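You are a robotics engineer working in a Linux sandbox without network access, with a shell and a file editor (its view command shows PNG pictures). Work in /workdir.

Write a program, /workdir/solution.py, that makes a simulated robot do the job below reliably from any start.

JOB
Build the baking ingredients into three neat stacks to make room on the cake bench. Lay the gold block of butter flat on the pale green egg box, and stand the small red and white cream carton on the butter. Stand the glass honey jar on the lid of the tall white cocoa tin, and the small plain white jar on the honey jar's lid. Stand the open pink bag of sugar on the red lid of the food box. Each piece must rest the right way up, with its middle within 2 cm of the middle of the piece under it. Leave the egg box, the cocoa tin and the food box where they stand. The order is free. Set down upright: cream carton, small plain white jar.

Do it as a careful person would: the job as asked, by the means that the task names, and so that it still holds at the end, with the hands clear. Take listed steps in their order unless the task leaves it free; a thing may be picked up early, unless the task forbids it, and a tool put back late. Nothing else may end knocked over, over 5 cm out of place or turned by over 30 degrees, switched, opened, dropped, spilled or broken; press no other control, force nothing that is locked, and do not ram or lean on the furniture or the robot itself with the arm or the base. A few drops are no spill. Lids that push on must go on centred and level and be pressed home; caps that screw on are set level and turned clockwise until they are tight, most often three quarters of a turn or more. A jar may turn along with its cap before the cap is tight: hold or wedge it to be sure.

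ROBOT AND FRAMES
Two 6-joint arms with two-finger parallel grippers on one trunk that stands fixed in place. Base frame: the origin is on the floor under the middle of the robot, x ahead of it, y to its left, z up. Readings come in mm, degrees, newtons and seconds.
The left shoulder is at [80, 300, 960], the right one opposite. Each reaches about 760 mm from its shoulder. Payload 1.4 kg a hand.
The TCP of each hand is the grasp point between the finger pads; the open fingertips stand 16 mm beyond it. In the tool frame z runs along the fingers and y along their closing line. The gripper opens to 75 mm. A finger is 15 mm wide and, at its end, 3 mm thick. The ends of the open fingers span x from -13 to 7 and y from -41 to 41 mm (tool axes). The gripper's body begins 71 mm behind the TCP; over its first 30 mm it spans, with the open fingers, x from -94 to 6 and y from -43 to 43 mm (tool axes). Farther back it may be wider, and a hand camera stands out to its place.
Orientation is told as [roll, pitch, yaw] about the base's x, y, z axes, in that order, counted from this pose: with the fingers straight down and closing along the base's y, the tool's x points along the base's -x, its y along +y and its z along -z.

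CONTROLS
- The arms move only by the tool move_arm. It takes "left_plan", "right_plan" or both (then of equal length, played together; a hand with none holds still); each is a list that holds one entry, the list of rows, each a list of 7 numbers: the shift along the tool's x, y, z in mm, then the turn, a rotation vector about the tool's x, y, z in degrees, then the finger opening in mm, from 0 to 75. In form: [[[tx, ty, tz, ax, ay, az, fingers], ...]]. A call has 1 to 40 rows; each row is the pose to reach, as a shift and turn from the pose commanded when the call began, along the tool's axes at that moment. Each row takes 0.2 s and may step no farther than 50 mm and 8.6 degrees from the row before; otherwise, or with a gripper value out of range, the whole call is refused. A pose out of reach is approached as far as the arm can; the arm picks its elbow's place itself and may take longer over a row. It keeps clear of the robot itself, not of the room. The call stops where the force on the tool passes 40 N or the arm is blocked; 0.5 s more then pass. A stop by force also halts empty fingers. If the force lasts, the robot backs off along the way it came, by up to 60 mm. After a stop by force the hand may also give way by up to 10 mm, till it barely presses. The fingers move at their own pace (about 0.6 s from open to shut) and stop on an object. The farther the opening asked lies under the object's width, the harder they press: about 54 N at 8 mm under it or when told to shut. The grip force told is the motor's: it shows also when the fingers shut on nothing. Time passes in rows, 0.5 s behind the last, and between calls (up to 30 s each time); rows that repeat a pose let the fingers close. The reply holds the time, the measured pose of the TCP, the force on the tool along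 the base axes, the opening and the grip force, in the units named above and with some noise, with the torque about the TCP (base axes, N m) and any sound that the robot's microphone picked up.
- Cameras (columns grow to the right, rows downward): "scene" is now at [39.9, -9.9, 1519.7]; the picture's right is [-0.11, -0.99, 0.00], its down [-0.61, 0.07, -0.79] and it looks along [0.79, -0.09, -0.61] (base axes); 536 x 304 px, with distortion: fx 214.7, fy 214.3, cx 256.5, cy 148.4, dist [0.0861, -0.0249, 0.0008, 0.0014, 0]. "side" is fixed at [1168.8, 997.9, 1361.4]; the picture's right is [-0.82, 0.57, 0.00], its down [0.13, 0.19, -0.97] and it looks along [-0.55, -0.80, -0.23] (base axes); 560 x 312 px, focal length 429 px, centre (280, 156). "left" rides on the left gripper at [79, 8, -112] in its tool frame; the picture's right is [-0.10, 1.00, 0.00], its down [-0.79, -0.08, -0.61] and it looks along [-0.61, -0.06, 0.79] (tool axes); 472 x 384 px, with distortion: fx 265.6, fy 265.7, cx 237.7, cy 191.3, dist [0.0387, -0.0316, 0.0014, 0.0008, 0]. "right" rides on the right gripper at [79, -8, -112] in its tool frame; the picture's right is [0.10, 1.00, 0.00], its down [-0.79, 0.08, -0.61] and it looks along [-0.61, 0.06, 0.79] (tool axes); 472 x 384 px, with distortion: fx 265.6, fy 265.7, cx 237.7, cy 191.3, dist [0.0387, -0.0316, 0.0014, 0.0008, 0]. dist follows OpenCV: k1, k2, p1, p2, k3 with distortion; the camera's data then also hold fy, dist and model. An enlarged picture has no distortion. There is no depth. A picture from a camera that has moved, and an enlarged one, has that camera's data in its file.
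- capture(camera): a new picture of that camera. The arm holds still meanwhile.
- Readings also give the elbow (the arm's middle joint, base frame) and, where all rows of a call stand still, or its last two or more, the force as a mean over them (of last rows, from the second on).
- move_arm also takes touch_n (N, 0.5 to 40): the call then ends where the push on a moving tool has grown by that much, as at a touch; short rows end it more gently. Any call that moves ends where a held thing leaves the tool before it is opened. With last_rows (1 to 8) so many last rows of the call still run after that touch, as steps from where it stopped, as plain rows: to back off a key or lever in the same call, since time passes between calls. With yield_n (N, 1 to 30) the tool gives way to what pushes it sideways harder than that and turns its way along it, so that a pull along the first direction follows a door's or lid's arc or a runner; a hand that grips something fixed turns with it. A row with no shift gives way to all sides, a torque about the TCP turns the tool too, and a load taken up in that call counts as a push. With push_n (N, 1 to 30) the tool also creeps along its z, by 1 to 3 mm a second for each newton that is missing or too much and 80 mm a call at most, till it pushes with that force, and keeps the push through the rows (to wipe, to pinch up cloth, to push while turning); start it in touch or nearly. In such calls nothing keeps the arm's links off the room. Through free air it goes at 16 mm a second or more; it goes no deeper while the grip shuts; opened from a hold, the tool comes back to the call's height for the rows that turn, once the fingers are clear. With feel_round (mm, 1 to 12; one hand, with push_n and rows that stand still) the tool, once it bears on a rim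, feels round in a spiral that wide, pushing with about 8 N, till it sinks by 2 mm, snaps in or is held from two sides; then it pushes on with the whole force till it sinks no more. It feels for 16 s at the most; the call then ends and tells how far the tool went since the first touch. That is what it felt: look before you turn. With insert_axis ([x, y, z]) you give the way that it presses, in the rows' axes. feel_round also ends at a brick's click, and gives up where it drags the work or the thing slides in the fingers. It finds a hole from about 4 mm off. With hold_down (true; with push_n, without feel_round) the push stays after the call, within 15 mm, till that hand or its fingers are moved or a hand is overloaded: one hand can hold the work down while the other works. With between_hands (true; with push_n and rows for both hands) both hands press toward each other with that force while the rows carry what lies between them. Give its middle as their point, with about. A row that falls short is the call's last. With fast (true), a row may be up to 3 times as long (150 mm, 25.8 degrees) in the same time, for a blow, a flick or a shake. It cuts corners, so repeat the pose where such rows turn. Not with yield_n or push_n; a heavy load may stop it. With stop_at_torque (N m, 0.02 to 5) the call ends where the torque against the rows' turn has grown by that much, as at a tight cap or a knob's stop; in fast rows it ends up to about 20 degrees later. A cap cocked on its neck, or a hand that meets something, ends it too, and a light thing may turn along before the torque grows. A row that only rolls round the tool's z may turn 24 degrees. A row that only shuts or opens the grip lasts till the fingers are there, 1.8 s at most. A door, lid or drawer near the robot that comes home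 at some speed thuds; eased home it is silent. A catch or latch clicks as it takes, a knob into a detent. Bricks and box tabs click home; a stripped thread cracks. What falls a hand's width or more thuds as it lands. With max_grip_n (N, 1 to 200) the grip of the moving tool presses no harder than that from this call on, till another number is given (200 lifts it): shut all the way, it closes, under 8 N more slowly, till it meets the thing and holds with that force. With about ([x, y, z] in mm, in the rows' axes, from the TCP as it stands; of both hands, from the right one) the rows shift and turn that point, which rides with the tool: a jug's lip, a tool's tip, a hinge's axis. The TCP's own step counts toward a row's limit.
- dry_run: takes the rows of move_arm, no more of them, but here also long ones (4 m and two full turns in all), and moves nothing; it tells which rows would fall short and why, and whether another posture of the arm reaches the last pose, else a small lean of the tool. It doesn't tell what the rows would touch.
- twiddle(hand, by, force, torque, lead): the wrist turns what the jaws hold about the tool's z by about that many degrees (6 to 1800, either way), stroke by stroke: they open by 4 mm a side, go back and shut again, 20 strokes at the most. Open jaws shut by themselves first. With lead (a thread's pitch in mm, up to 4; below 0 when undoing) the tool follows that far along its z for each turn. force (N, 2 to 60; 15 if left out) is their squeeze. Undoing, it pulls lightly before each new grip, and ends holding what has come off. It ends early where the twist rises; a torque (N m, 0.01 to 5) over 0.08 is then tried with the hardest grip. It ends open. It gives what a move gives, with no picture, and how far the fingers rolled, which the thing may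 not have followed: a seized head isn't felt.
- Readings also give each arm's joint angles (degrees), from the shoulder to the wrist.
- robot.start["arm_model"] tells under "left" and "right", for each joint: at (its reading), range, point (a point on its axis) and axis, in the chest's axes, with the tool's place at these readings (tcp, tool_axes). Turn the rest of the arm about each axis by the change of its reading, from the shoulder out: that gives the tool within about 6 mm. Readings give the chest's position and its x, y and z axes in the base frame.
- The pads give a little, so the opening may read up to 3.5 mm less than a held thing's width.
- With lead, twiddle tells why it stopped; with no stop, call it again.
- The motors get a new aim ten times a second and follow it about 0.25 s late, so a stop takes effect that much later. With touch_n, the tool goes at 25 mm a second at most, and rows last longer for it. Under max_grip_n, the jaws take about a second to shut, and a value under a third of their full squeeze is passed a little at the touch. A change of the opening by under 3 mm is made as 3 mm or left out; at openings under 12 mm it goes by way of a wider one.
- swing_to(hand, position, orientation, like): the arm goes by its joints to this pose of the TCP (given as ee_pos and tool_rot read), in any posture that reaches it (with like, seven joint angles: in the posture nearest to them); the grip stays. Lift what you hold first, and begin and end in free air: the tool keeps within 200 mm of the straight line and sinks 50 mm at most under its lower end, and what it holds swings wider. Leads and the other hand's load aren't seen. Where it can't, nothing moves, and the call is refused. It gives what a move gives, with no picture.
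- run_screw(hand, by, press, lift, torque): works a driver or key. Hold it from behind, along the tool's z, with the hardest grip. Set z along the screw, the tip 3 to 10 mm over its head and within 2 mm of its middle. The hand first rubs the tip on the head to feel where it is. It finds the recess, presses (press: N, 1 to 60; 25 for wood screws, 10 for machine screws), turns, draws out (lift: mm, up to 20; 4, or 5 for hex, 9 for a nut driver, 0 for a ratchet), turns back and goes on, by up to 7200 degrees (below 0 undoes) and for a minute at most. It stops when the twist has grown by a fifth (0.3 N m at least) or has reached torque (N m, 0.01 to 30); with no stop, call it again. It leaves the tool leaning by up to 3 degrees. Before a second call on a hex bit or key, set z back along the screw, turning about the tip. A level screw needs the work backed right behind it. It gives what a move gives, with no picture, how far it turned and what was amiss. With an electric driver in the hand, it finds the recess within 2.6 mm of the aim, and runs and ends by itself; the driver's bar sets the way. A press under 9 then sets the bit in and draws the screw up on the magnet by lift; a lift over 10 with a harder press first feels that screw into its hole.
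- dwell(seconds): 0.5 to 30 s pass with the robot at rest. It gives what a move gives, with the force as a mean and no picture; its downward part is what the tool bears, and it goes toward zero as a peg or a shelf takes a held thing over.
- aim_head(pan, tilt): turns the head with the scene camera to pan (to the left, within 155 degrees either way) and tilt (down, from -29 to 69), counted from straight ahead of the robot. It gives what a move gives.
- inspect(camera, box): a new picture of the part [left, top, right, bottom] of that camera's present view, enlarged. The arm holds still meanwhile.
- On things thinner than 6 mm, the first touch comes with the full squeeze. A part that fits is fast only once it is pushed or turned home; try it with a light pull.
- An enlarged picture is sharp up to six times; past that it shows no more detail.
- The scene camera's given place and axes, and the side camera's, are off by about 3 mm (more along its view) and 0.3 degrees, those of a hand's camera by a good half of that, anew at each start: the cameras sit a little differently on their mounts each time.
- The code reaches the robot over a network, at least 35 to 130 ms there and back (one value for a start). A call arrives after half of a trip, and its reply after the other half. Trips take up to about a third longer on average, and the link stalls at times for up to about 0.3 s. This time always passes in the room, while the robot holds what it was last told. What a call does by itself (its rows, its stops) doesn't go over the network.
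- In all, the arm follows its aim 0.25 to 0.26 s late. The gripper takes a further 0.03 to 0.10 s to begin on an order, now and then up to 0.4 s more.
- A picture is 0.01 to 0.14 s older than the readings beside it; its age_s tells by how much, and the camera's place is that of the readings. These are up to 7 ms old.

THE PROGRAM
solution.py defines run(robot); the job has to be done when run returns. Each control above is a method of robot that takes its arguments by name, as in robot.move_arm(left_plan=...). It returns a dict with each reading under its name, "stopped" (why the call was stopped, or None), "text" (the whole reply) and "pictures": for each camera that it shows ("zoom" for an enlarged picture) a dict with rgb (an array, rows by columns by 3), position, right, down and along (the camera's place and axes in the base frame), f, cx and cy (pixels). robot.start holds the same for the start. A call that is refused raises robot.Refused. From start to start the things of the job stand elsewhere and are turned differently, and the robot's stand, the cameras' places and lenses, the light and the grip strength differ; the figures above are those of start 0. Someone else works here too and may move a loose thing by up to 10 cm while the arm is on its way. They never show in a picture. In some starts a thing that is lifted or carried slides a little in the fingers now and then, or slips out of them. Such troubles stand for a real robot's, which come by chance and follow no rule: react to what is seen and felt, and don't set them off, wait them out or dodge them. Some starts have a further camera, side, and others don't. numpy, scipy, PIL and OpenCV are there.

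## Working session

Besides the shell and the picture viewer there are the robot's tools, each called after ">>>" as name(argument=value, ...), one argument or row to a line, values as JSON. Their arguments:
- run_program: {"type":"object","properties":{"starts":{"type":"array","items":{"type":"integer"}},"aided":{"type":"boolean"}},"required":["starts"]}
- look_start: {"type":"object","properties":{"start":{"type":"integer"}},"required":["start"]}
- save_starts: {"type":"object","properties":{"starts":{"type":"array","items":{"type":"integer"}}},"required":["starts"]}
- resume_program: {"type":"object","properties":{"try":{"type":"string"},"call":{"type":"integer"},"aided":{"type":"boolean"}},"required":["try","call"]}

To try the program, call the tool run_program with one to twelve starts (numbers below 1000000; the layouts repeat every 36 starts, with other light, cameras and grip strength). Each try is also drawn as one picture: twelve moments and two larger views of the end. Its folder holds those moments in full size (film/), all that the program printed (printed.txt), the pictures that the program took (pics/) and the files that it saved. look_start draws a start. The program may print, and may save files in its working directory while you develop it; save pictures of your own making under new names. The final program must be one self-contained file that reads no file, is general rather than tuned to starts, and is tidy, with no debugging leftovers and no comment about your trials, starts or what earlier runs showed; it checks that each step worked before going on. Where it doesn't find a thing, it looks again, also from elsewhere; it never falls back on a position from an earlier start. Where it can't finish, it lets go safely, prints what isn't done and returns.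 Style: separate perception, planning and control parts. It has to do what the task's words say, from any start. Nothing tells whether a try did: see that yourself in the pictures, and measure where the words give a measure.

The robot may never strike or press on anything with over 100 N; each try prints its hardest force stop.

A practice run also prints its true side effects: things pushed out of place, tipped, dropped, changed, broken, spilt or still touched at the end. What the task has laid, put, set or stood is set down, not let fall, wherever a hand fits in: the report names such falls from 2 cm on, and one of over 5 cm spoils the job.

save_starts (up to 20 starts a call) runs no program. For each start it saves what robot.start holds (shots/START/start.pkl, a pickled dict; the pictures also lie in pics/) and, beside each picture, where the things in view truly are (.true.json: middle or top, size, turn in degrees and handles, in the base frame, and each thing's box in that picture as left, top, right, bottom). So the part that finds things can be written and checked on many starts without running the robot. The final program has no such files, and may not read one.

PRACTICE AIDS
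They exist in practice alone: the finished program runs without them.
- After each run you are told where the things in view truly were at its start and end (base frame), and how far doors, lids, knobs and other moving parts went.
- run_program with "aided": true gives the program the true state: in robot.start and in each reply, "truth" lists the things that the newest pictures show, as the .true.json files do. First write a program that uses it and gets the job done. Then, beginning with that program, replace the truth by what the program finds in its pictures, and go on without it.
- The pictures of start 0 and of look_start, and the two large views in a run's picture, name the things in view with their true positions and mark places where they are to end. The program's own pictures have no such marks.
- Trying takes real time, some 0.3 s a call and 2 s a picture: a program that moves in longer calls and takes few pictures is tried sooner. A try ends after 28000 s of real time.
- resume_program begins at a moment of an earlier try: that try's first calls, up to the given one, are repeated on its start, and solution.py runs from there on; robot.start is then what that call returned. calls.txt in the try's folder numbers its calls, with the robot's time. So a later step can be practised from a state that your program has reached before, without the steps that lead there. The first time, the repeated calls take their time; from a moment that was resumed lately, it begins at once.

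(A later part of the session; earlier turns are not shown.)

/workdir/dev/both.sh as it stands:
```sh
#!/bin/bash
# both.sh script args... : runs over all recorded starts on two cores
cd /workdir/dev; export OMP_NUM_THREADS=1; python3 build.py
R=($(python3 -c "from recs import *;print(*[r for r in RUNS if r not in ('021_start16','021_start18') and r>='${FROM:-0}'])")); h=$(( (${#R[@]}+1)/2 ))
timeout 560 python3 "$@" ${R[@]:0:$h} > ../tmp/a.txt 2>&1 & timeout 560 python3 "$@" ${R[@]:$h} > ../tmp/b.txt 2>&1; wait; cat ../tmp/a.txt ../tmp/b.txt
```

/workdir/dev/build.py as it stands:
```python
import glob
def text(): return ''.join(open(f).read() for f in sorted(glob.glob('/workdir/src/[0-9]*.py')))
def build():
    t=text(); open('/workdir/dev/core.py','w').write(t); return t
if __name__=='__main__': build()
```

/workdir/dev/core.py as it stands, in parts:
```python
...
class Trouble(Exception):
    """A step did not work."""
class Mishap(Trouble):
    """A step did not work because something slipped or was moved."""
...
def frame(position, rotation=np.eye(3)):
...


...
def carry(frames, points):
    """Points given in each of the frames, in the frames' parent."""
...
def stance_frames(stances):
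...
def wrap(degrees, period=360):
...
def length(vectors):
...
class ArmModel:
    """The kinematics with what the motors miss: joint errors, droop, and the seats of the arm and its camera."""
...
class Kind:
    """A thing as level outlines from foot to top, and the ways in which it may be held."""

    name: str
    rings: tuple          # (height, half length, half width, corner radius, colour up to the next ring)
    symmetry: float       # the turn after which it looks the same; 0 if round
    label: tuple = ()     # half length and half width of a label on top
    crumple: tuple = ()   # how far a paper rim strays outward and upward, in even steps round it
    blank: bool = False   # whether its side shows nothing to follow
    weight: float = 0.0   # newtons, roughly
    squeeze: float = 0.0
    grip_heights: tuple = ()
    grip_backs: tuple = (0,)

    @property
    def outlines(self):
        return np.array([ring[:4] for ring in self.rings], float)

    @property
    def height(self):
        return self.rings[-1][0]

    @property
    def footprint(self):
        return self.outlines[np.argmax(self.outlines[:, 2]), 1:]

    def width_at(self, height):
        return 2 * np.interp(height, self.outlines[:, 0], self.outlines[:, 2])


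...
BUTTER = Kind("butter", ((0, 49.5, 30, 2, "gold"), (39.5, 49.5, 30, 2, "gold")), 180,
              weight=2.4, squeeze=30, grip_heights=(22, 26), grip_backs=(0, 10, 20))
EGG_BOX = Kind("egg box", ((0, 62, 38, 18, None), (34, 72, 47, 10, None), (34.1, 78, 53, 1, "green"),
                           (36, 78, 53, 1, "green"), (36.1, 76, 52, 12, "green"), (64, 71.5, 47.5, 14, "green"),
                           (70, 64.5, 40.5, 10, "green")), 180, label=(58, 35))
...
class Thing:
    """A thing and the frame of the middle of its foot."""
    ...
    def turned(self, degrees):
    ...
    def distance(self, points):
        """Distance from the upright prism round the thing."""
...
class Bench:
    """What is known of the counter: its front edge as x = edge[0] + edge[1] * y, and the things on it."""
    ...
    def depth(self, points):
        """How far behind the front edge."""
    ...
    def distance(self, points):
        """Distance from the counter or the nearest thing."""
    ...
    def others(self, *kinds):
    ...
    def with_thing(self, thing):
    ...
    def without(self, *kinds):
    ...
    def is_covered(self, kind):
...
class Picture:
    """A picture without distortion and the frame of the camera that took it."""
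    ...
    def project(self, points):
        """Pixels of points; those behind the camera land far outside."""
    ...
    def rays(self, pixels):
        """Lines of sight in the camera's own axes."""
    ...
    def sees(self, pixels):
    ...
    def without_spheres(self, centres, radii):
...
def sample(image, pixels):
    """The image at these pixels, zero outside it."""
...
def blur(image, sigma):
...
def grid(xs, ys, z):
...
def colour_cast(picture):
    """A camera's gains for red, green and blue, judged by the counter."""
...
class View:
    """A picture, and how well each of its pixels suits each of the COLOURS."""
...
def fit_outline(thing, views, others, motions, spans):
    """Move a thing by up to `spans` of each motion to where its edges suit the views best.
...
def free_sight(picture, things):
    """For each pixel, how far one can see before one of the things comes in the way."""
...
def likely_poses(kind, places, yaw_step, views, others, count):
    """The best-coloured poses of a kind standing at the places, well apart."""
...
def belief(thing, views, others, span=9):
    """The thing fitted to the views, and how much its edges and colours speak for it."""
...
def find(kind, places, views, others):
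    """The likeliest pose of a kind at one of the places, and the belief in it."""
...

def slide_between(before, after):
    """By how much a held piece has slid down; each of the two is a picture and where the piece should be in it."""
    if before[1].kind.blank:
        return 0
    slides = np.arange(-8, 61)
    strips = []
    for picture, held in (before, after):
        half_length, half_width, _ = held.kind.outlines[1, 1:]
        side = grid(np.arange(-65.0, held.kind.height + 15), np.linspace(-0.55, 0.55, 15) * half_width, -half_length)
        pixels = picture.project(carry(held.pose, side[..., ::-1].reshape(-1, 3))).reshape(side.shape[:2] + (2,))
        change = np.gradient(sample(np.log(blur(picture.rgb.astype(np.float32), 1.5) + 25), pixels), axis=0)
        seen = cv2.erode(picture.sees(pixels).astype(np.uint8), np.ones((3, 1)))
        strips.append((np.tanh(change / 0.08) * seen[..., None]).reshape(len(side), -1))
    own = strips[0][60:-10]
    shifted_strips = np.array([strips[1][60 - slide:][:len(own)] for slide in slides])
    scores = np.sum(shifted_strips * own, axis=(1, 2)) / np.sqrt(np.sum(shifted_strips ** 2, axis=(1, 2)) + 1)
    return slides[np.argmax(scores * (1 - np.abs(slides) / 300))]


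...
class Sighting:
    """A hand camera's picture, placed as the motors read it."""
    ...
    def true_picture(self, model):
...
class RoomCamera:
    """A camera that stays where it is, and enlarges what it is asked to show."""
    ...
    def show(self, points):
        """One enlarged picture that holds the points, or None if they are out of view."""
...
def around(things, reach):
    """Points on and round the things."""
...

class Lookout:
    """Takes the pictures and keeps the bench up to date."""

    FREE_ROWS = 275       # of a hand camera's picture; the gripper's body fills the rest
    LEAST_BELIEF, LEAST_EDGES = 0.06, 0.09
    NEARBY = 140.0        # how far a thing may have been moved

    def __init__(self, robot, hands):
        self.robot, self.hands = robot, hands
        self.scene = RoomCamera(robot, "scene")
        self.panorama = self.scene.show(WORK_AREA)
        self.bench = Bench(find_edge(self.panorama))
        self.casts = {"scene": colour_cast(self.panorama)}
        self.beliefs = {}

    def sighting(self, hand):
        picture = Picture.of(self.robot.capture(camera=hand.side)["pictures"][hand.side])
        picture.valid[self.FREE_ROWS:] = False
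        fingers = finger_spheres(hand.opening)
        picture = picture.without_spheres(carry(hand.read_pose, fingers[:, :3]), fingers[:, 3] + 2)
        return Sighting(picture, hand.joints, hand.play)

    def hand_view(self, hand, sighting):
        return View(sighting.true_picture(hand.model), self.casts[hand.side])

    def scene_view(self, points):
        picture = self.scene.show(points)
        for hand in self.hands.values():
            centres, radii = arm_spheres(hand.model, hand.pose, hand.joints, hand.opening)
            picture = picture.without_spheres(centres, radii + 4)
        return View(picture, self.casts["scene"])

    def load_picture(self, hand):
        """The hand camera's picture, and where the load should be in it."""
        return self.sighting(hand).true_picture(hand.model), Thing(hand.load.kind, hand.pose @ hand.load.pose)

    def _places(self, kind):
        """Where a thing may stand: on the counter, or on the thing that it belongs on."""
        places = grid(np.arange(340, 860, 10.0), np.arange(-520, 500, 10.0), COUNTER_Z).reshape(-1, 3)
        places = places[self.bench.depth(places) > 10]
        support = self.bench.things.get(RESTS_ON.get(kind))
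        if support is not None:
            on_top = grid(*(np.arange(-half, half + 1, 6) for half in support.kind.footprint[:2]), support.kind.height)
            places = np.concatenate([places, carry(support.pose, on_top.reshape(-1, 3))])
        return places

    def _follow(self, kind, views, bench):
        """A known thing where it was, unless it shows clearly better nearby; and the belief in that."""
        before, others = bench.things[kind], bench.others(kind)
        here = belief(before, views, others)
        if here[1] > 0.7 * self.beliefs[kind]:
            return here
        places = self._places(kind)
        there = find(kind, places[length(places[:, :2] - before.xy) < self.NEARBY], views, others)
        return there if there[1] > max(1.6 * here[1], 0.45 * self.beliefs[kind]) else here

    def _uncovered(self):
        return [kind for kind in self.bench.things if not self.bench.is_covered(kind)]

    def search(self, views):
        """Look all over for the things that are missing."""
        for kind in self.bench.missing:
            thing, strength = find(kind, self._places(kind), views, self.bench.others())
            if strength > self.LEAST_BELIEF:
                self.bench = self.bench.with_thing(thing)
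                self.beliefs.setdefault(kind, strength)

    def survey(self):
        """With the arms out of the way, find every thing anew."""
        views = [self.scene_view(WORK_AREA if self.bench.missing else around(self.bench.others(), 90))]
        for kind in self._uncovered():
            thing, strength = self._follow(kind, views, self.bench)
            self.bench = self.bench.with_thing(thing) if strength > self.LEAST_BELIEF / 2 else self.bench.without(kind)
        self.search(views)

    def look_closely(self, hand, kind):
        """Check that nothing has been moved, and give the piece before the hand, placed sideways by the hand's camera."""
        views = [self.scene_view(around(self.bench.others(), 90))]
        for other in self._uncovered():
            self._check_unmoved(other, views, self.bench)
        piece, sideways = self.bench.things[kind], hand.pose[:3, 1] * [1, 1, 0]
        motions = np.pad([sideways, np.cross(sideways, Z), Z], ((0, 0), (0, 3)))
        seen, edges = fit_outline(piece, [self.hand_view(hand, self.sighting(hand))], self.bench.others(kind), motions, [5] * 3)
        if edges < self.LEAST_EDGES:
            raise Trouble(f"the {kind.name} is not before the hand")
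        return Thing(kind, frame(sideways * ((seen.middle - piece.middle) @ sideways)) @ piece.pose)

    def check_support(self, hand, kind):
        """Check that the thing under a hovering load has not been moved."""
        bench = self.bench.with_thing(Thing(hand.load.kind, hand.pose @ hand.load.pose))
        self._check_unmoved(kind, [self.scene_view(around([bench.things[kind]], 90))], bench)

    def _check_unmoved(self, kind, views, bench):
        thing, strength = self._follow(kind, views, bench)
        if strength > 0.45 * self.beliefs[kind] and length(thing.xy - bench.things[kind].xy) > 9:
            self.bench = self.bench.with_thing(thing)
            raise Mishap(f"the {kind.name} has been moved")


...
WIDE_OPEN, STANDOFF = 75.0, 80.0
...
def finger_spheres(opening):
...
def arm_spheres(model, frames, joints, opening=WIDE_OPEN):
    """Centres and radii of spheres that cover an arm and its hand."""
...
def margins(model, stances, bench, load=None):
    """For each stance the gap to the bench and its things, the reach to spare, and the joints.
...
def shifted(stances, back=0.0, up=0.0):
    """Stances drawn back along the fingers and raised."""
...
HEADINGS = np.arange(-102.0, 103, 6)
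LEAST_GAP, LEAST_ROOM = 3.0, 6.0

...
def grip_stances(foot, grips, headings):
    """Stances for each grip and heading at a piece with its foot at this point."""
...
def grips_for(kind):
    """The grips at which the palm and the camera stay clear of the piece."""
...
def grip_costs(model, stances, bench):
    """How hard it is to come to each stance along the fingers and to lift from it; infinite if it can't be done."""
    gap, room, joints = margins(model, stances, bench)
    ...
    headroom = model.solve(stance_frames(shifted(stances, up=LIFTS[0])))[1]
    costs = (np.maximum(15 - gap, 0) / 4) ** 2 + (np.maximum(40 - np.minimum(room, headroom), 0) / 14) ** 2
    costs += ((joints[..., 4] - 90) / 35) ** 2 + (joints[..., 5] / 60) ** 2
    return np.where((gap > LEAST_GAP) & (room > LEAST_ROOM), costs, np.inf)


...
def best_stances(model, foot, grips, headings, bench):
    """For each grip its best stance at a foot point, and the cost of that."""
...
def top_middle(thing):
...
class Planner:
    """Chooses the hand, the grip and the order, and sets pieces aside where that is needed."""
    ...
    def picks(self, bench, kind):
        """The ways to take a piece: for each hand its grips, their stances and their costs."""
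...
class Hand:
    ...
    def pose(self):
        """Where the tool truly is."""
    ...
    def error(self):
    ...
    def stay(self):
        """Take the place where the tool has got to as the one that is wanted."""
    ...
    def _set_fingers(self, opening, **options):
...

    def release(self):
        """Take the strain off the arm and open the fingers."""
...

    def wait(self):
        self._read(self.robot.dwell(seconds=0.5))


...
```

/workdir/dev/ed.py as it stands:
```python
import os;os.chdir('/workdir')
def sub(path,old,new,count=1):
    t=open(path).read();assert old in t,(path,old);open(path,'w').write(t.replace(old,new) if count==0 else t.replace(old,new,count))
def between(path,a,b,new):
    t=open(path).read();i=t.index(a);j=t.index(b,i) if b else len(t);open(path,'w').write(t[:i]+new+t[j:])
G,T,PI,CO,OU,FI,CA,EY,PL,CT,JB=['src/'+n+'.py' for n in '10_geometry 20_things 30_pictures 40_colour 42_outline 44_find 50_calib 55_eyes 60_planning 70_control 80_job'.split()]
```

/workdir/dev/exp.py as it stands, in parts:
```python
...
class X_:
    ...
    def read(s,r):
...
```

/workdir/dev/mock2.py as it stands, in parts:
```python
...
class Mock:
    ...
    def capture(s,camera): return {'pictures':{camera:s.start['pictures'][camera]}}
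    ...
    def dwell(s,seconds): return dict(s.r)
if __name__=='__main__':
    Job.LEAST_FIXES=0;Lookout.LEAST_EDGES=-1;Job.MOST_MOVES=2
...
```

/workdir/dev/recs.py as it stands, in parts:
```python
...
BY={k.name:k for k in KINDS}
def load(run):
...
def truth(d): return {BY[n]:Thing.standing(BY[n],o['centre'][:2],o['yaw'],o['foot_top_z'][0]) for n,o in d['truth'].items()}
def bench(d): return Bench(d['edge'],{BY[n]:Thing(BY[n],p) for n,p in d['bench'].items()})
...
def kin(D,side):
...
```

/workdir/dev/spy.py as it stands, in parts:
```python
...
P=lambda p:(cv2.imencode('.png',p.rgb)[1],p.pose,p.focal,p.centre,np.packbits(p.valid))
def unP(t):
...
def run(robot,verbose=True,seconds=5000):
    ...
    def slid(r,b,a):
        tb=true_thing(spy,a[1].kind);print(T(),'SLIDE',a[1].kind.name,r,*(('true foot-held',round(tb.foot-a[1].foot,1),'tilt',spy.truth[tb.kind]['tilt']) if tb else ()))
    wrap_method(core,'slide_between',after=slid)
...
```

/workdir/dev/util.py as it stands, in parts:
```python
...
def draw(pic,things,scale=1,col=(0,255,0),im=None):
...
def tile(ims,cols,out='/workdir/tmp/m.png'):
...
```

```bash
cd /workdir/dev; export OMP_NUM_THREADS=1; python3 - <<'E'
from ed import *
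between(FI,'    guesses = likely_poses(kind, places[near]','def find_edge','''    found = [belief(guess, views, others, 16) for guess in likely_poses(kind, places[near], 10, views, others, 10)]
    if not found:
        return None, 0.0
    if kind.symmetry:
        best = max(found, key=lambda pair: pair[1])[0]
        found += [belief(best.turned(yaw), views, others, 16) for yaw in (-25, 0, 25, 45)]
    return belief(max(found, key=lambda pair: pair[1])[0], views, others, 6)


''')
E
./both.sh t5.py s | cut -c1-200
```

```text
21_12 | foo 72/0 3 0d | cre 34/13 1 0d | bag 44/0 0 1d | coc 52/5 2 | hon 20/7 2 | but 38/11 0 0d | egg 34/11 1 0d | sma 27/5 2 4s
21_13 | foo 74/0 0 0d | cre 37/11 0 -2d | bag 27/0 1 1d | coc 37/6 1 | hon 25/7 1 | but 42/12 0 -0d | egg 32/8 0 0d | sma 22/6 2 4s
21_15 | foo 66/0 2 0d | cre 33/9 1 -2d | bag 35/0 0 -0d | coc 25/4 1 | hon 22/5 2 | but 56/0 1 0d | egg 24/11 1 -1d | sma 19/5 2 4s
21_20 | foo 48/16 0 -1d | cre 39/8 2 3d | bag 40/0 1 0d | coc 30/0 4 | hon 22/4 2 | but 53/0 0 1d | egg 27/6 4 0d | sma 21/5 3 4s
21_22 | foo 66/13 0 0d | cre 24/8 2 -0d | bag 34/0 1 1d | coc 31/2 3 | hon 19/7 1 | but 39/6 1 -0d | egg 34/8 2 -0d | sma 24/3 2 3s
21_23 | foo 79/0 1 0d | cre 34/5 1 -1d | bag 43/0 1 0d | coc 41/5 1 | hon 26/8 1 | but 41/13 0 -0d | egg 32/6 1 1d | sma 24/5 1 4s
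23_16 | foo 74/13 1 -0d | cre 42/5 1 1d | bag 39/0 2 1d | coc 50/4 3 | hon 27/6 2 | but 54/13 0 0d | egg 44/11 1 0d | sma 17/4 3 3s
23_18 | foo 59/17 1 -0d | cre 44/10 3 0d | bag 40/0 4 0d | coc 38/3 5 | hon 31/5 3 | but 53/10 2 0d | egg 26/9 1 0d | sma 20/4 7 3s
23_36 | foo 52/0 1 0d | cre 37/10 0 -2d | bag 36/0 2 0d | coc 27/4 2 | hon 26/4 2 | but 43/11 1 0d | egg 20/7 1 0d | sma 16/7 3 4s
23_37 | foo 75/0 1 -0d | cre 45/3 0 0d | bag 31/3 0 -0d | coc 40/6 1 | hon 25/7 0 | but 57/19 1 -0d | egg 42/10 1 0d | sma 27/6 0 4s
23_38 | foo 32/0 4 -0d | cre 39/10 1 -1d | bag 45/0 3 1d | coc 36/5 4 | hon 38/6 4 | but 59/11 1 -0d | egg 29/12 6 0d | sma 19/6 5 4s
23_39 | foo 64/19 2 0d | cre 39/10 2 -2d | bag 33/0 1 -1d | coc 26/4 1 | hon 34/6 1 | but 49/14 1 -0d | egg 25/7 4 1d | sma 13/3 2 4s
23_42 | foo 37/15 2 0d | cre 41/12 3 0d | bag 44/0 3 1d | coc 34/0 4 | hon 30/4 4 | but 53/0 3 -1d | egg 17/4 3 0d | sma 22/6 5 3s
23_47 | foo 79/0 1 0d | cre 53/6 1 1d | bag 39/0 1 0d | coc 40/5 0 | hon 16/9 1 | but 50/14 1 0d | egg 32/8 1 -0d | sma 33/5 1 3s
23_5 | foo 71/0 1 0d | cre 40/4 1 2d | bag 29/3 1 -0d | coc 51/6 1 | hon 18/7 2 | but 53/16 2 0d | egg 43/13 1 0d | sma 38/9 1 3s
23_9 | foo 70/0 0 0d | cre 29/4 2 -1d | bag 25/6 1 -1d | coc 43/5 0 | hon 10/9 1 | but 51/10 0 0d | egg 33/7 1 0d | sma 51/4 1 3s
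```

```bash
cd /workdir/dev; ./both.sh t5.py m | cut -c1-200
```

```text
21_12 | foo 55/0 3 0d | cre 18/5 1 -1d | bag 20/0 2 0d | coc 34/4 3 | hon 18/1 3 | but 36/7 2 0d | egg 20/7 0 1d | sma 15/5 3 23s
21_13 | foo 61/0 1 0d | cre 30/4 1 -1d | bag 20/0 1 1d | coc 30/5 1 | hon 22/2 1 | but 44/10 1 0d | egg 24/9 1 0d | sma 18/5 1 23s
21_15 | foo 56/0 2 0d | cre 30/4 1 -1d | bag 23/0 1 -1d | coc 30/0 0 | hon 21/4 2 | but 44/9 1 -1d | egg 17/0 2 -0d | sma 11/5 2 23s
21_20 | foo 38/10 1 0d | cre 34/5 3 2d | bag 31/0 0 0d | coc 29/0 4 | hon 19/0 3 | but 47/12 1 1d | egg 19/0 3 -0d | sma 19/8 3 22s
21_22 | foo 44/0 0 -0d | cre 24/3 2 -1d | bag 19/0 0 1d | coc 36/4 3 | hon 17/1 1 | but 42/0 1 -0d | egg 21/7 2 -0d | sma 14/4 2 23s
21_23 | foo 58/0 1 0d | cre 23/3 1 -3d | bag 23/0 1 1d | coc 30/3 1 | hon 24/1 1 | but 37/0 0 -1d | egg 20/6 1 1d | sma 14/5 1 25s
23_16 | foo 61/0 1 0d | cre 32/4 1 -0d | bag 24/0 1 0d | coc 32/0 3 | hon 23/1 2 | but 51/7 0 0d | egg 29/7 1 0d | sma 13/3 3 28s
23_18 | foo 59/0 1 -0d | cre 36/5 3 0d | bag 28/0 4 0d | coc 32/0 5 | hon 24/1 3 | but 44/11 3 0d | egg 26/7 2 0d | sma 19/5 7 27s
23_36 | foo 50/0 1 0d | cre 31/4 0 -1d | bag 27/0 1 0d | coc 25/0 3 | hon 24/2 1 | but 39/12 1 0d | egg 21/8 0 0d | sma 13/6 3 25s
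23_37 | foo 62/0 1 0d | cre 27/4 1 1d | bag 15/0 1 -0d | coc 30/3 0 | hon 20/0 1 | but 37/7 1 0d | egg 19/7 1 0d | sma 19/4 0 28s
23_38 | foo 30/15 4 -1d | cre 30/3 1 1d | bag 30/0 2 0d | coc 34/0 4 | hon 25/4 3 | but 48/11 1 0d | egg 19/9 7 -1d | sma 12/5 4 28s
23_39 | foo 62/0 2 0d | cre 27/5 0 2d | bag 18/0 1 -1d | coc 30/4 1 | hon 28/2 0 | but 33/11 1 0d | egg 14/4 2 1d | sma 15/3 2 27s
23_42 | foo 30/13 2 0d | cre 39/6 2 0d | bag 26/0 3 0d | coc 40/0 3 | hon 25/3 4 | but 47/12 3 0d | egg 17/6 5 4d | sma 15/4 5 27s
23_47 | foo 47/0 1 0d | cre 39/5 1 -0d | bag 29/0 0 0d | coc 31/0 0 | hon 24/2 2 | but 39/12 1 -0d | egg 26/9 0 0d | sma 23/5 1 26s
23_5 | foo 42/16 2 0d | cre 34/4 0 -0d | bag 24/0 1 -0d | coc 33/0 1 | hon 19/2 2 | but 48/12 1 0d | egg 23/9 0 0d | sma 22/3 1 27s
23_9 | foo 38/15 0 0d | cre 25/2 2 1d | bag 25/0 0 -1d | coc 31/0 1 | hon 18/2 3 | but 46/7 0 1d | egg 22/0 0 1d | sma 19/3 1 26s
```

```bash
cd /workdir/dev; export OMP_NUM_THREADS=1; python3 - <<'E'
from ed import *
sub(FI,'def find_edge','''def likeness(thing, before, after, others):
    """How alike two views from the same place show a thing, from -1 to 1; None if too little of it shows in both."""
    picture = after.picture
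    hull = cv2.convexHull(picture.project(carry(thing.pose, SURFACES[thing.kind].corners.reshape(-1, 3))).round().astype(np.int32))
    rows, columns = np.nonzero(cv2.polylines(cv2.fillConvexPoly(np.zeros(picture.valid.shape, np.uint8), hull, 1), [hull], True, 1, 7))
    points = carry(picture.pose, 100 * picture.rays(np.stack([columns, rows], -1)))
    details, shown = [], True
    for view in (before, after):
        pixels = view.picture.project(points)
        shown &= sample(cv2.erode(free_sight(view.picture, others), np.ones((9, 9))), pixels) > length(thing.middle - picture.eye)
        details.append(np.tanh(sample(view.tint - cv2.blur(view.tint, (11, 11)), pixels) / 8))
    if np.sum(shown) < max(0.2 * cv2.contourArea(hull), 50):
        return None
    a, b = (detail[shown].ravel() for detail in details)
    return a @ b / (length(a) * length(b) + 1e-6)


def find_edge''')
E
cat > t9.py <<'E'
from recs import *
for r in sys.argv[1:]:
    D=load(r);S=[d for d in D if d['tag']=='scene'];ref=None;res={}
    for i,d in enumerate(S):
        v=view(d);B=bench(d);Tr=truth(d)
        if ref is not None and B.things:
            if refB is None: refB=B
            held=[Thing(BY[n],p) for n,p in d['held']]
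            for k,t in refB.things.items():
                if k not in Tr or k not in refT or length(t.xy-refT[k].xy)>20 or refB.is_covered(k): continue
                if d['why']=='check_support' and not (held and k is RESTS_ON[held[0].kind]): continue
                if k in B.things and B.is_covered(k): continue
                oth=[o for o in refB.others(k)+B.others(k)+held]
                l=likeness(t,ref,v,oth);mv=length(Tr[k].pose[:3,3]-refT[k].pose[:3,3])
                res.setdefault((d['why'][:6],'same' if mv<2.1 else 'nudged' if mv<12 else 'gone'),[]).append((None if l is None else round(100*l),k.name[:3])+((round(mv),) if 2<mv<12 else ()))
        if d['why']=='survey': ref,refT,refB=v,Tr,None
    line=r
    for key,a in sorted(res.items()):
        b=sorted([x for x in a if x[0] is not None],reverse=key[1]!='same')
        line+=f' | {key[0]} {key[1]} n{len(a)} none{len(a)-len(b)} '+' '.join(''.join(map(str,x)) for x in b[:3])
    print(line,flush=True)
E
./both.sh t9.py
```

```text
Traceback (most recent call last):
  File "/workdir/dev/t9.py", line 1, in <module>
    from recs import *
  File "/workdir/dev/recs.py", line 1, in <module>
    from util import *
  File "/workdir/dev/util.py", line 4, in <module>
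    np.set_printoptions(linewidth=200,suppress=True,precision=1)
    ^^
NameError: name 'np' is not defined
023_start36 | check_ same n1 none0 83hon | look_c same n21 none0 91coc 91hon 91sma | survey gone n3 none0 18sma 8bag 6hon | survey same n15 none0 95sma 96sma 98hon
023_start37 | check_ same n4 none3 87hon | look_c same n41 none0 80but 81hon 82cre | survey gone n6 none0 13sma 8hon 6cre | survey nudged n1 none0 -15cre7 | survey same n29 none0 80cre 81hon 83bag
023_start38 | check_ same n3 none0 78but 79egg 83hon | look_c same n30 none0 67sma 73sma 92but | survey gone n5 none0 19sma 14hon 7but | survey same n20 none0 95sma 95sma 95sma
023_start39 | look_r same n7 none0 99sma 100bag 100but
023_start42 | check_ same n2 none0 89egg 95hon | look_c same n34 none1 85sma 89bag 89coc | survey gone n6 none0 16sma 14sma 8hon | survey same n23 none0 85sma 87sma 88hon
023_start47 | check_ same n13 none13  | look_c same n99 none0 98hon 98hon 98hon | survey gone n3 none0 7sma 1hon 0bag | survey nudged n10 none0 82sma3 79sma2 79sma2 | survey same n84 none0 89sma 95sma 98hon
023_start5 | check_ same n3 none2 95but | look_c same n35 none0 79bag 80hon 81but | survey gone n5 none0 11sma 6hon 6cre | survey nudged n1 none0 19hon3 | survey same n24 none0 80but 80hon 81coc
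023_start9 | check_ same n1 none0 92egg | look_c same n40 none0 81but 82bag 83cre | survey gone n4 none0 19but 13sma 4cre | survey nudged n3 none0 66sma3 44bag5 -9cre11 | survey same n30 none0 81but 82bag 83cre
```

```bash
cd /workdir/dev; export OMP_NUM_THREADS=1; cat build.py; cat > build.py <<'E'
import glob,os
def build():
    text=''.join(open(f).read() for f in sorted(glob.glob('/workdir/src/[0-9]*.py')))
    p='/workdir/dev/core.py'
    if not os.path.exists(p) or open(p).read()!=text:
        open(p+str(os.getpid()),'w').write(text);os.replace(p+str(os.getpid()),p)
if __name__=='__main__': build()
E
cat >> recs.py <<'E'
def models(D): return {s:ArmModel(kin(D,s),d['errors']) for d,s in zip([d for d in D if d['tag']=='cal'],('left','right'))}
E
cat > t10.py <<'E'
from recs import *
D=load('023_start36');d=[d for d in D if d['tag']=='scene'][-1];B=bench(d);M=models(D);P=Planner(M)
print(B.edge,{k.name:(t.pose[:3,3],round(t.yaw)) for k,t in B.things.items()})
k=BUTTER;piece=B.things[k];grips=grips_for(k)
for side,m in M.items():
    st=grip_stances(piece.pose[:3,3],grips,np.array([wrap(piece.yaw,180)]))[:,0]
    gap,room,j=margins(m,st,B.without(k));gap2,room2,_=margins(m,shifted(st,STANDOFF),B.without(k))
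    for i in np.argsort(-np.minimum(gap,gap2))[:8]: print(side,grips[i],gap[i].round(1),room[i].round(),gap2[i].round(1),room2[i].round(), [ (o.kind.name[:3],(o.distance(arm_spheres(m,stance_frames(st[i]),j[i])[0])-arm_spheres(m,stance_frames(st[i]),j[i])[1]).min().round(1)) for o in B.others(k)][:4])
print({s:(v[0],v[2]) for s,v in P.picks(B,k).items()})
for side,m in M.items():
    st,c=best_stances(m,top_middle(B.things[EGG_BOX]),grips,HEADINGS,B.without(k));print(side,[(grips[i],st[i,3],c[i].round(1)) for i in np.argsort(c)[:60] if grips[i][1]==20 and np.isfinite(c[i])])
E
timeout 100 python3 t10.py
```

```text
import glob
def text(): return ''.join(open(f).read() for f in sorted(glob.glob('/workdir/src/[0-9]*.py')))
def build():
    t=text(); open('/workdir/dev/core.py','w').write(t); return t
if __name__=='__main__': build()
[468.2   0. ] {'food box': (array([709.8, -88.4, 910. ]), 90), 'egg box': (array([550.9, 130.3, 910. ]), 0), 'cream carton': (array([562.9, 274.6, 910. ]), 42), 'bag of sugar': (array([706.8, -88. , 978. ]), 18), 'butter': (array([514.1,  24. , 910. ]), 0), 'cocoa tin': (array([ 674.9, -297.6,  910. ]), 0), 'honey jar': (array([ 679. , -299.3, 1038.5]), 0), 'small jar': (array([ 679. , -299.3, 1136.5]), 0)}
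left [22. 10. 90.] 2.9 65.0 31.9 46.0 [('foo', np.float64(141.4)), ('egg', np.float64(2.9)), ('cre', np.float64(176.2)), ('bag', np.float64(154.0))]
left [26. 10. 90.] 2.9 68.0 34.1 49.0 [('foo', np.float64(141.4)), ('egg', np.float64(2.9)), ('cre', np.float64(176.2)), ('bag', np.float64(153.2))]
left [26. 20. 90.] 2.9 65.0 42.6 47.0 [('foo', np.float64(151.3)), ('egg', np.float64(2.9)), ('cre', np.float64(178.9)), ('bag', np.float64(162.2))]
left [22. 20. 90.] 2.9 63.0 40.9 45.0 [('foo', np.float64(151.3)), ('egg', np.float64(2.9)), ('cre', np.float64(178.9)), ('bag', np.float64(163.0))]
left [22. 20. 80.] 2.9 136.0 42.4 109.0 [('foo', np.float64(149.6)), ('egg', np.float64(2.9)), ('cre', np.float64(178.1)), ('bag', np.float64(162.0))]
left [26. 20. 80.] 2.9 136.0 42.4 109.0 [('foo', np.float64(149.6)), ('egg', np.float64(2.9)), ('cre', np.float64(178.1)), ('bag', np.float64(161.2))]
left [26. 20. 75.] 2.9 141.0 40.4 117.0 [('foo', np.float64(149.0)), ('egg', np.float64(2.9)), ('cre', np.float64(173.4)), ('bag', np.float64(160.9))]
left [22. 20. 75.] 2.9 141.0 40.4 117.0 [('foo', np.float64(149.0)), ('egg', np.float64(2.9)), ('cre', np.float64(173.4)), ('bag', np.float64(161.8))]
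right [22. 10. 90.] 2.9 73.0 31.9 56.0 [('foo', np.float64(141.4)), ('egg', np.float64(2.9)), ('cre', np.float64(176.2)), ('bag', np.float64(154.0))]
right [26. 10. 90.] 2.9 75.0 34.1 58.0 [('foo', np.float64(141.4)), ('egg', np.float64(2.9)), ('cre', np.float64(176.2)), ('bag', np.float64(153.2))]
right [26. 20. 90.] 2.9 73.0 42.6 57.0 [('foo', np.float64(151.3)), ('egg', np.float64(2.9)), ('cre', np.float64(178.9)), ('bag', np.float64(162.2))]
right [22. 20. 90.] 2.9 71.0 40.9 54.0 [('foo', np.float64(151.3)), ('egg', np.float64(2.9)), ('cre', np.float64(178.9)), ('bag', np.float64(163.0))]
right [22. 20. 80.] 2.9 124.0 42.4 98.0 [('foo', np.float64(149.6)), ('egg', np.float64(2.9)), ('cre', np.float64(178.1)), ('bag', np.float64(162.0))]
right [26. 20. 80.] 2.9 124.0 42.4 98.0 [('foo', np.float64(149.6)), ('egg', np.float64(2.9)), ('cre', np.float64(178.1)), ('bag', np.float64(161.2))]
right [26. 20. 75.] 2.9 130.0 40.4 107.0 [('foo', np.float64(149.0)), ('egg', np.float64(2.9)), ('cre', np.float64(173.4)), ('bag', np.float64(160.9))]
right [22. 20. 75.] 2.9 130.0 40.4 107.0 [('foo', np.float64(149.0)), ('egg', np.float64(2.9)), ('cre', np.float64(173.4)), ('bag', np.float64(161.8))]
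{}
left [(array([26., 20., 85.]), np.float64(-18.0), np.float64(0.0)), (array([26., 20., 80.]), np.float64(-18.0), np.float64(0.0)), (array([26., 20., 75.]), np.float64(-18.0), np.float64(0.0)), (array([26., 20., 70.]), np.float64(-18.0), np.float64(0.1)), (array([26., 20., 90.]), np.float64(-18.0), np.float64(0.1)), (array([26., 20., 65.]), np.float64(-18.0), np.float64(0.2)), (array([22., 20., 85.]), np.float64(-18.0), np.float64(0.2)), (array([26., 20., 60.]), np.float64(-18.0), np.float64(0.5)), (array([22., 20., 80.]), np.float64(-18.0), np.float64(0.5)), (array([26., 20., 55.]), np.float64(-18.0), np.float64(0.8)), (array([22., 20., 75.]), np.float64(-18.0), np.float64(1.0)), (array([26., 20., 50.]), np.float64(-18.0), np.float64(1.2)), (array([26., 20., 95.]), np.float64(-18.0), np.float64(1.5)), (array([26., 20., 45.]), np.float64(-18.0), np.float64(1.5)), (array([22., 20., 70.]), np.float64(-18.0), np.float64(1.6)), (array([22., 20., 90.]), np.float64(-18.0), np.float64(1.6)), (array([26., 20., 40.]), np.float64(-18.0), np.float64(1.8)), (array([22., 20., 65.]), np.float64(-18.0), np.float64(2.2)), (array([22., 20., 60.]), np.float64(-18.0), np.float64(2.9)), (array([22., 20., 55.]), np.float64(-18.0), np.float64(3.6))]
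right [(array([26., 20., 75.]), np.float64(42.0), np.float64(0.0)), (array([26., 20., 80.]), np.float64(42.0), np.float64(0.0)), (array([26., 20., 85.]), np.float64(36.0), np.float64(0.0)), (array([26., 20., 70.]), np.float64(42.0), np.float64(0.1)), (array([26., 20., 90.]), np.float64(30.0), np.float64(0.2)), (array([26., 20., 65.]), np.float64(42.0), np.float64(0.2)), (array([22., 20., 85.]), np.float64(36.0), np.float64(0.3)), (array([22., 20., 80.]), np.float64(42.0), np.float64(0.5)), (array([22., 20., 75.]), np.float64(42.0), np.float64(1.0)), (array([26., 20., 60.]), np.float64(42.0), np.float64(1.2)), (array([22., 20., 70.]), np.float64(42.0), np.float64(1.6)), (array([22., 20., 90.]), np.float64(30.0), np.float64(1.6)), (array([26., 20., 95.]), np.float64(30.0), np.float64(1.9)), (array([22., 20., 65.]), np.float64(42.0), np.float64(2.2)), (array([22., 20., 60.]), np.float64(42.0), np.float64(3.4)), (array([22., 20., 95.]), np.float64(30.0), np.float64(4.9)), (array([ 26.,  20., 100.]), np.float64(24.0), np.float64(5.3)), (array([26., 20., 55.]), np.float64(42.0), np.float64(5.9)), (array([22., 20., 55.]), np.float64(42.0), np.float64(8.1))]
```

```bash
cd /workdir; grep -h SLIDE runs/02[13]_*/log.txt | grep -v "small jar" | sed -E 's/.*SLIDE //' | awk '{n=NF; print}' | sort | uniq -c | sort -k2,3 | awk '{$1="";print}' | tr '\n' ';' | sed 's/true foot-held/t/g; s/tilt/L/g' | cut -c1-3000; cd dev; cat > t11.py <<'E'
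from recs import *
ims=[]
D=load('023_start37');L=[d for d in D if d['tag']=='load' and d['kind']=='butter']
for d in L:
    p=spy.unP(d['pic']);ims.append(draw(p,[Thing(BUTTER,d['held'])])[:290])
tile(ims,3)
E
python3 t11.py
```

```text
 butter -1 t -4.4 L 1; butter -1 t -4.8 L 0; butter -1 t -6.5 L 1; butter -1 t -6.5 L 2; butter 0 t -0.3 L 0; butter 0 t -0.9 L 0; butter 0 t -0.9 L 1; butter 0 t -1.2 L 0; butter 0 t -1.3 L 1; butter 0 t -1.8 L 0; butter 0 t -1.8 L 1; butter 0 t -2.5 L 0; butter 0 t -2.9 L 1; butter 0 t -3.3 L 1; butter 0 t -3.8 L 1; butter 0 t -3.9 L 0; butter 0 t -4.3 L 0; butter 0 t -4.4 L 0; butter 0 t -5.8 L 1; butter 0 t 1.1 L 1; butter 0 t -0.3 L 1; butter 0 t -2.8 L 0; butter 0 t -3.5 L 1; butter 1 t -4.3 L 2; butter 10 t -1.2 L 1; butter 22 t -2.5 L 1; butter 3 t -3.5 L 1; butter 52 t -2.2 L 0; cream carton 0 t -0.7 L 2; cream carton 0 t -2.8 L 2; cream carton 0 t -3.0 L 2; cream carton 0 t -3.2 L 2; cream carton 0 t -3.8 L 2; cream carton 0 t -4.0 L 1; cream carton 0 t -4.1 L 1; cream carton 0 t -4.3 L 2; cream carton 0 t -4.5 L 2; cream carton 0 t -4.6 L 1; cream carton 0 t -4.8 L 1; cream carton 0 t -4.8 L 2; cream carton 0 t -5.1 L 2; cream carton 0 t -5.4 L 2; cream carton 0 t -6.1 L 1; cream carton 0 t -7.3 L 1; cream carton 10 t -14.2 L 1; cream carton 0 t -3.9 L 2; cream carton 0 t -5.3 L 2; cream carton 0 t -3.6 L 1; cream carton 0 t -3.9 L 1; honey jar 0 t -0.8 L 1; honey jar 0 t -2.3 L 1; honey jar 0 t -2.7 L 1; honey jar 0 t -4.3 L 1; honey jar 0 t -4.4 L 1; honey jar 0 t -4.8 L 1; honey jar 0 t -5.3 L 2; honey jar 0 t -5.8 L 1;
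```

View /workdir/tmp/m.png

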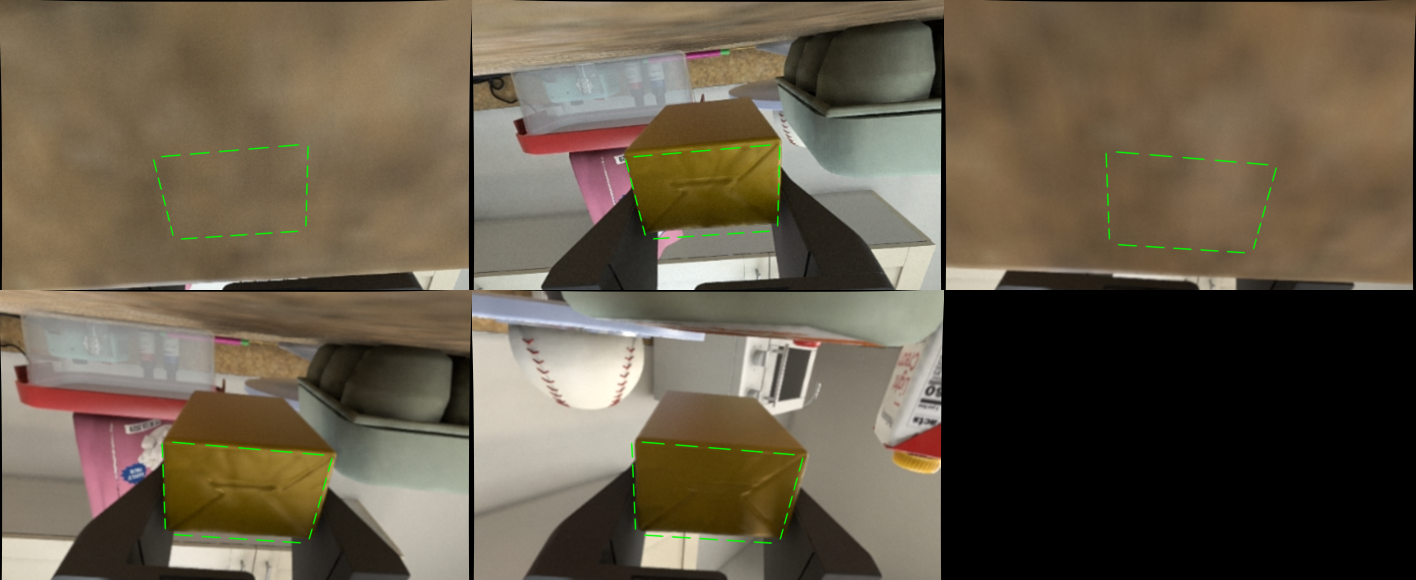

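```bash
cd /workdir/dev; export OMP_NUM_THREADS=1; python3 - <<'E'
from ed import *
# slide
sub(T,'''    @property
    def missing(self):''','''    def edge_hides(self, points, eye):
        """Which points the counter's edge hides from an eye that is before and below it."""
        before, behind = -self.depth(eye), self.depth(points)
        return (before > 0) & (behind > 0) & (before * (points[..., 2] - COUNTER_Z - 4) < behind * (COUNTER_Z + 4 - eye[2]))

    @property
    def missing(self):''')
between(FI,'def slide_between',None,'''def slide_between(before, after, bench):
    """By how much a held piece has slid down; each of the two is a picture and where the piece should be in it."""
    slides = np.arange(-8, 61)
    strips = []
    for picture, held in (before, after):
        half_length, half_width, _ = held.kind.outlines[1, 1:]
        side = grid(np.arange(-65.0, held.kind.height + 15), np.linspace(-0.55, 0.55, 15) * half_width, -half_length)
        points = carry(held.pose, side[..., ::-1])
        pixels = picture.project(points)
        change = np.gradient(sample(np.log(blur(picture.rgb.astype(np.float32), 1.5) + 25), pixels), axis=0)
        seen = cv2.erode(np.uint8(picture.sees(pixels) & ~bench.edge_hides(points, picture.eye)), np.ones((3, 1)))
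        if held.kind.blank or seen[65:-15].sum(axis=0).mean() < 25:
            return 0
        strips.append((np.tanh(change / 0.08) * seen[..., None]).reshape(len(side), -1))
    own = strips[0][60:-10]
    shifted_strips = np.array([strips[1][60 - slide:][:len(own)] for slide in slides])
    scores = np.sum(shifted_strips * own, axis=(1, 2)) / np.sqrt(np.sum(shifted_strips ** 2, axis=(1, 2)) + 1)
    return slides[np.argmax(scores * (1 - np.abs(slides) / 300))]
''')
between(EY,'class Lookout',None,'''class Lookout:
    """Takes the pictures and keeps the bench up to date."""

    FREE_ROWS = 275  # of a hand camera's picture; the gripper's body fills the rest
    LEAST_BELIEF, LEAST_EDGES, ALIKE = 0.06, 0.09, 0.5

    def __init__(self, robot, hands):
        self.robot, self.hands = robot, hands
        self.scene = RoomCamera(robot, "scene")
        panorama = self.scene.show(WORK_AREA)
        self.bench = Bench(find_edge(panorama))
        self.casts = {"scene": colour_cast(panorama)}
        self.last_view, self.last_bench = View(panorama, self.casts["scene"]), self.bench
        self.beliefs = {}  # how clearly each thing showed when it was first found

    def sighting(self, hand):
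        picture = Picture.of(self.robot.capture(camera=hand.side)["pictures"][hand.side])
        picture.valid[self.FREE_ROWS:] = False
        fingers = finger_spheres(hand.opening)
        picture = picture.without_spheres(carry(hand.read_pose, fingers[:, :3]), fingers[:, 3] + 2)
        return Sighting(picture, hand.joints, hand.play)

    def hand_view(self, hand, sighting):
        return View(sighting.true_picture(hand.model), self.casts[hand.side])

    def scene_view(self, points):
        picture = self.scene.show(points)
        for hand in self.hands.values():
            centres, radii = arm_spheres(hand.model, hand.pose, hand.joints, hand.opening)
            picture = picture.without_spheres(centres, radii + 4)
        return View(picture, self.casts["scene"])

    def load_picture(self, hand):
        """The hand camera's picture, and where the load should be in it."""
        return self.sighting(hand).true_picture(hand.model), Thing(hand.load.kind, hand.pose @ hand.load.pose)

    def _places(self, kind):
        """Where a thing may stand: on the counter, or on the thing that it belongs on."""
        places = grid(np.arange(340, 860, 10.0), np.arange(-520, 500, 10.0), COUNTER_Z).reshape(-1, 3)
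        places = places[self.bench.depth(places) > 10]
        support = self.bench.things.get(RESTS_ON.get(kind))
        if support is not None:
            on_top = grid(*(np.arange(-half, half + 1, 6) for half in support.kind.footprint[:2]), support.kind.height)
            places = np.concatenate([places, carry(support.pose, on_top.reshape(-1, 3))])
        return places

    def _uncovered(self):
        return [kind for kind in self.bench.things if not self.bench.is_covered(kind)]

    def _has_changed(self, thing, view, others):
        """Whether the view clearly differs from the last survey's where this thing would be."""
        alike = likeness(thing, self.last_view, view, others + self.last_bench.others(thing.kind))
        return alike is not None and alike < self.ALIKE

    def search(self, hand_views):
        """Look all over the last survey's view and the hands' views for the things that are missing."""
        views = [self.last_view] + hand_views
        for _ in range(2):
            for kind in self.bench.missing:
                thing, strength = find(kind, self._places(kind), views, self.bench.others())
                if strength > max(self.LEAST_BELIEF, 0.45 * self.beliefs.get(kind, 0)):
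                    self.bench = self.bench.with_thing(thing)
                    self.beliefs.setdefault(kind, min(strength, belief(thing, views[:1], self.bench.others(kind), 3)[1]))
        self.last_bench = self.bench

    def _follow(self, kind, view):
        """A thing where it is thought to be, or where it has newly turned up; None if it shows nowhere."""
        usual, others = self.beliefs[kind], self.bench.others(kind)
        here, strength = belief(self.bench.things[kind], [view], others)
        if strength < 0.7 * usual:
            there, rival = find(kind, self._places(kind), [view], others)
            if rival > max(1.6 * strength, 0.55 * usual, self.LEAST_BELIEF) and self._has_changed(there, view, others):
                return there
        return here if strength > max(0.4 * usual, self.LEAST_BELIEF / 2) else None

    def survey(self):
        """With the arms out of the way, find anew whatever has been moved."""
        view = self.scene_view(WORK_AREA if self.bench.missing else around(self.bench.others(), 90))
        for kind in sorted(self.bench.things, key=lambda kind: -self.bench.things[kind].foot):
            thing = self.bench.things[kind]
            if self.bench.is_covered(kind):
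                continue
            if thing is not self.last_bench.things.get(kind) or self._has_changed(thing, view, self.bench.others(kind)):
                thing = self._follow(kind, view)
                self.bench = self.bench.with_thing(thing) if thing else self.bench.without(kind)
        self.last_view, self.last_bench = view, self.bench

    def look_closely(self, hand, kind):
        """Check that nothing has been moved, and give the piece before the hand, placed sideways by the hand's camera."""
        view = self.scene_view(around(self.bench.others(), 30))
        for other in self._uncovered():
            self._check_unmoved(other, view, self.bench)
        piece, sideways = self.bench.things[kind], hand.pose[:3, 1] * [1, 1, 0]
        motions = np.pad([sideways, np.cross(sideways, Z), Z], ((0, 0), (0, 3)))
        seen, edges = fit_outline(piece, [self.hand_view(hand, self.sighting(hand))], self.bench.others(kind), motions, [5] * 3)
        if edges < self.LEAST_EDGES:
            self.bench = self.bench.without(kind)
            raise Trouble(f"the {kind.name} is not before the hand")
        return Thing(kind, frame(sideways * ((seen.middle - piece.middle) @ sideways)) @ piece.pose)

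    def check_support(self, hand, kind):
        """Check that the thing under a hovering load has not been moved."""
        bench = self.bench.with_thing(Thing(hand.load.kind, hand.pose @ hand.load.pose))
        self._check_unmoved(kind, self.scene_view(around([bench.things[kind]], 30)), bench)

    def _check_unmoved(self, kind, view, bench):
        thing, others = bench.things[kind], bench.others(kind)
        if self._has_changed(thing, view, others):
            seen, strength = belief(thing, [view], others)
            if strength < 0.7 * self.beliefs[kind] or length(seen.xy - thing.xy) > 5:
                raise Mishap(f"the {kind.name} has been moved")
''')
# planner
sub(PL,'LEAST_GAP, LEAST_ROOM = 3.0, 6.0','LEAST_GAP, LEAST_ROOM = -1.0, 6.0')
sub(PL,"    costs = (np.maximum(15 - gap, 0) / 4) ** 2 + (np.maximum(40 - np.minimum(room, headroom), 0) / 14) ** 2\n",
"    costs = (np.maximum(15 - gap, 0) / 4) ** 2 + 2 * np.maximum(3 - gap, 0) ** 2\n    costs += (np.maximum(40 - np.minimum(room, headroom), 0) / 14) ** 2\n")
sub(T,'grip_heights=(22, 26), grip_backs=(0, 10, 20))','grip_heights=(22, 26), grip_backs=(0, 10, 20, 30))')
# control
between(CT,'    def release(self)','    def wait','''    def rest(self):
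        """Take the strain off the arm; gives whether the tool stays up, as it does once a load stands on something."""
        for _ in range(3):
            self.stay()
            self.go(Leg(self.stance, CAREFUL))
            if self.error[2] < 3:
                return True
        return False

    def release(self):
        self._set_fingers(WIDE_OPEN)
        self.load = None

''')
E
grep -h -A1 -E "go [2-9] .*open [56]" ../runs/02[13]_*/log.txt | grep -E "go 1 10.0.*open [56]" | sed -E 's/.*err\[ *([^ ]+) +([^ ]+) +([^ ]+) .*open ([0-9.]+).*/\3 \4/' | sort -g | tail -12 | tr '\n' ';'
cat > t12.py <<'E'
from recs import *
for r in sys.argv[1:]:
    D=load(r);line=r;prev=None
    for d in D:
        if d['tag']!='load': continue
        cur=(spy.unP(d['pic']),Thing(BY[d['kind']],d['held']))
        if not d['bears']: prev=cur;continue
        if d['kind']=='small jar': continue
        line+=f" {d['kind'][:3]} {slide_between(prev,cur,bench(d))}"
    print(line)
E
./both.sh t12.py
```

```text
0.3 52.8;0.3 55.3;0.3 61.7;0.3 67.9;0.3 68.4;0.3 69.0;0.4 51.0;0.4 52.2;0.4 61.7;0.4 61.9;0.6 69.3;1. 61.9;021_start12 hon 0 but 0 but 0 cre 0 cre 0
021_start13 but 0 but 0 cre 0 hon 0
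021_start15 but 0 but 0 cre 0 cre 0
021_start20 but 0 but 0 cre 0 hon 0
021_start22 but 0 but 0 hon 0 cre 0
021_start23 hon 0 cre 0 cre 0 but 0 but 0 cre 0 cre 0
023_start16 but 0 but 0 cre 0
023_start18 but 0 but 0 cre 0 cre 0
023_start36
023_start37 hon 0 but 0 but 0 but 0 cre 0 cre 10 cre 0 cre 0
023_start38 hon 0 but 0 but 0 cre 0 cre 0
023_start39
023_start42 but 0 but -1 cre 0
023_start47
023_start5 but 0 but 1 cre 0 cre 0 hon 0
023_start9 but 0 but 3 cre 0
```

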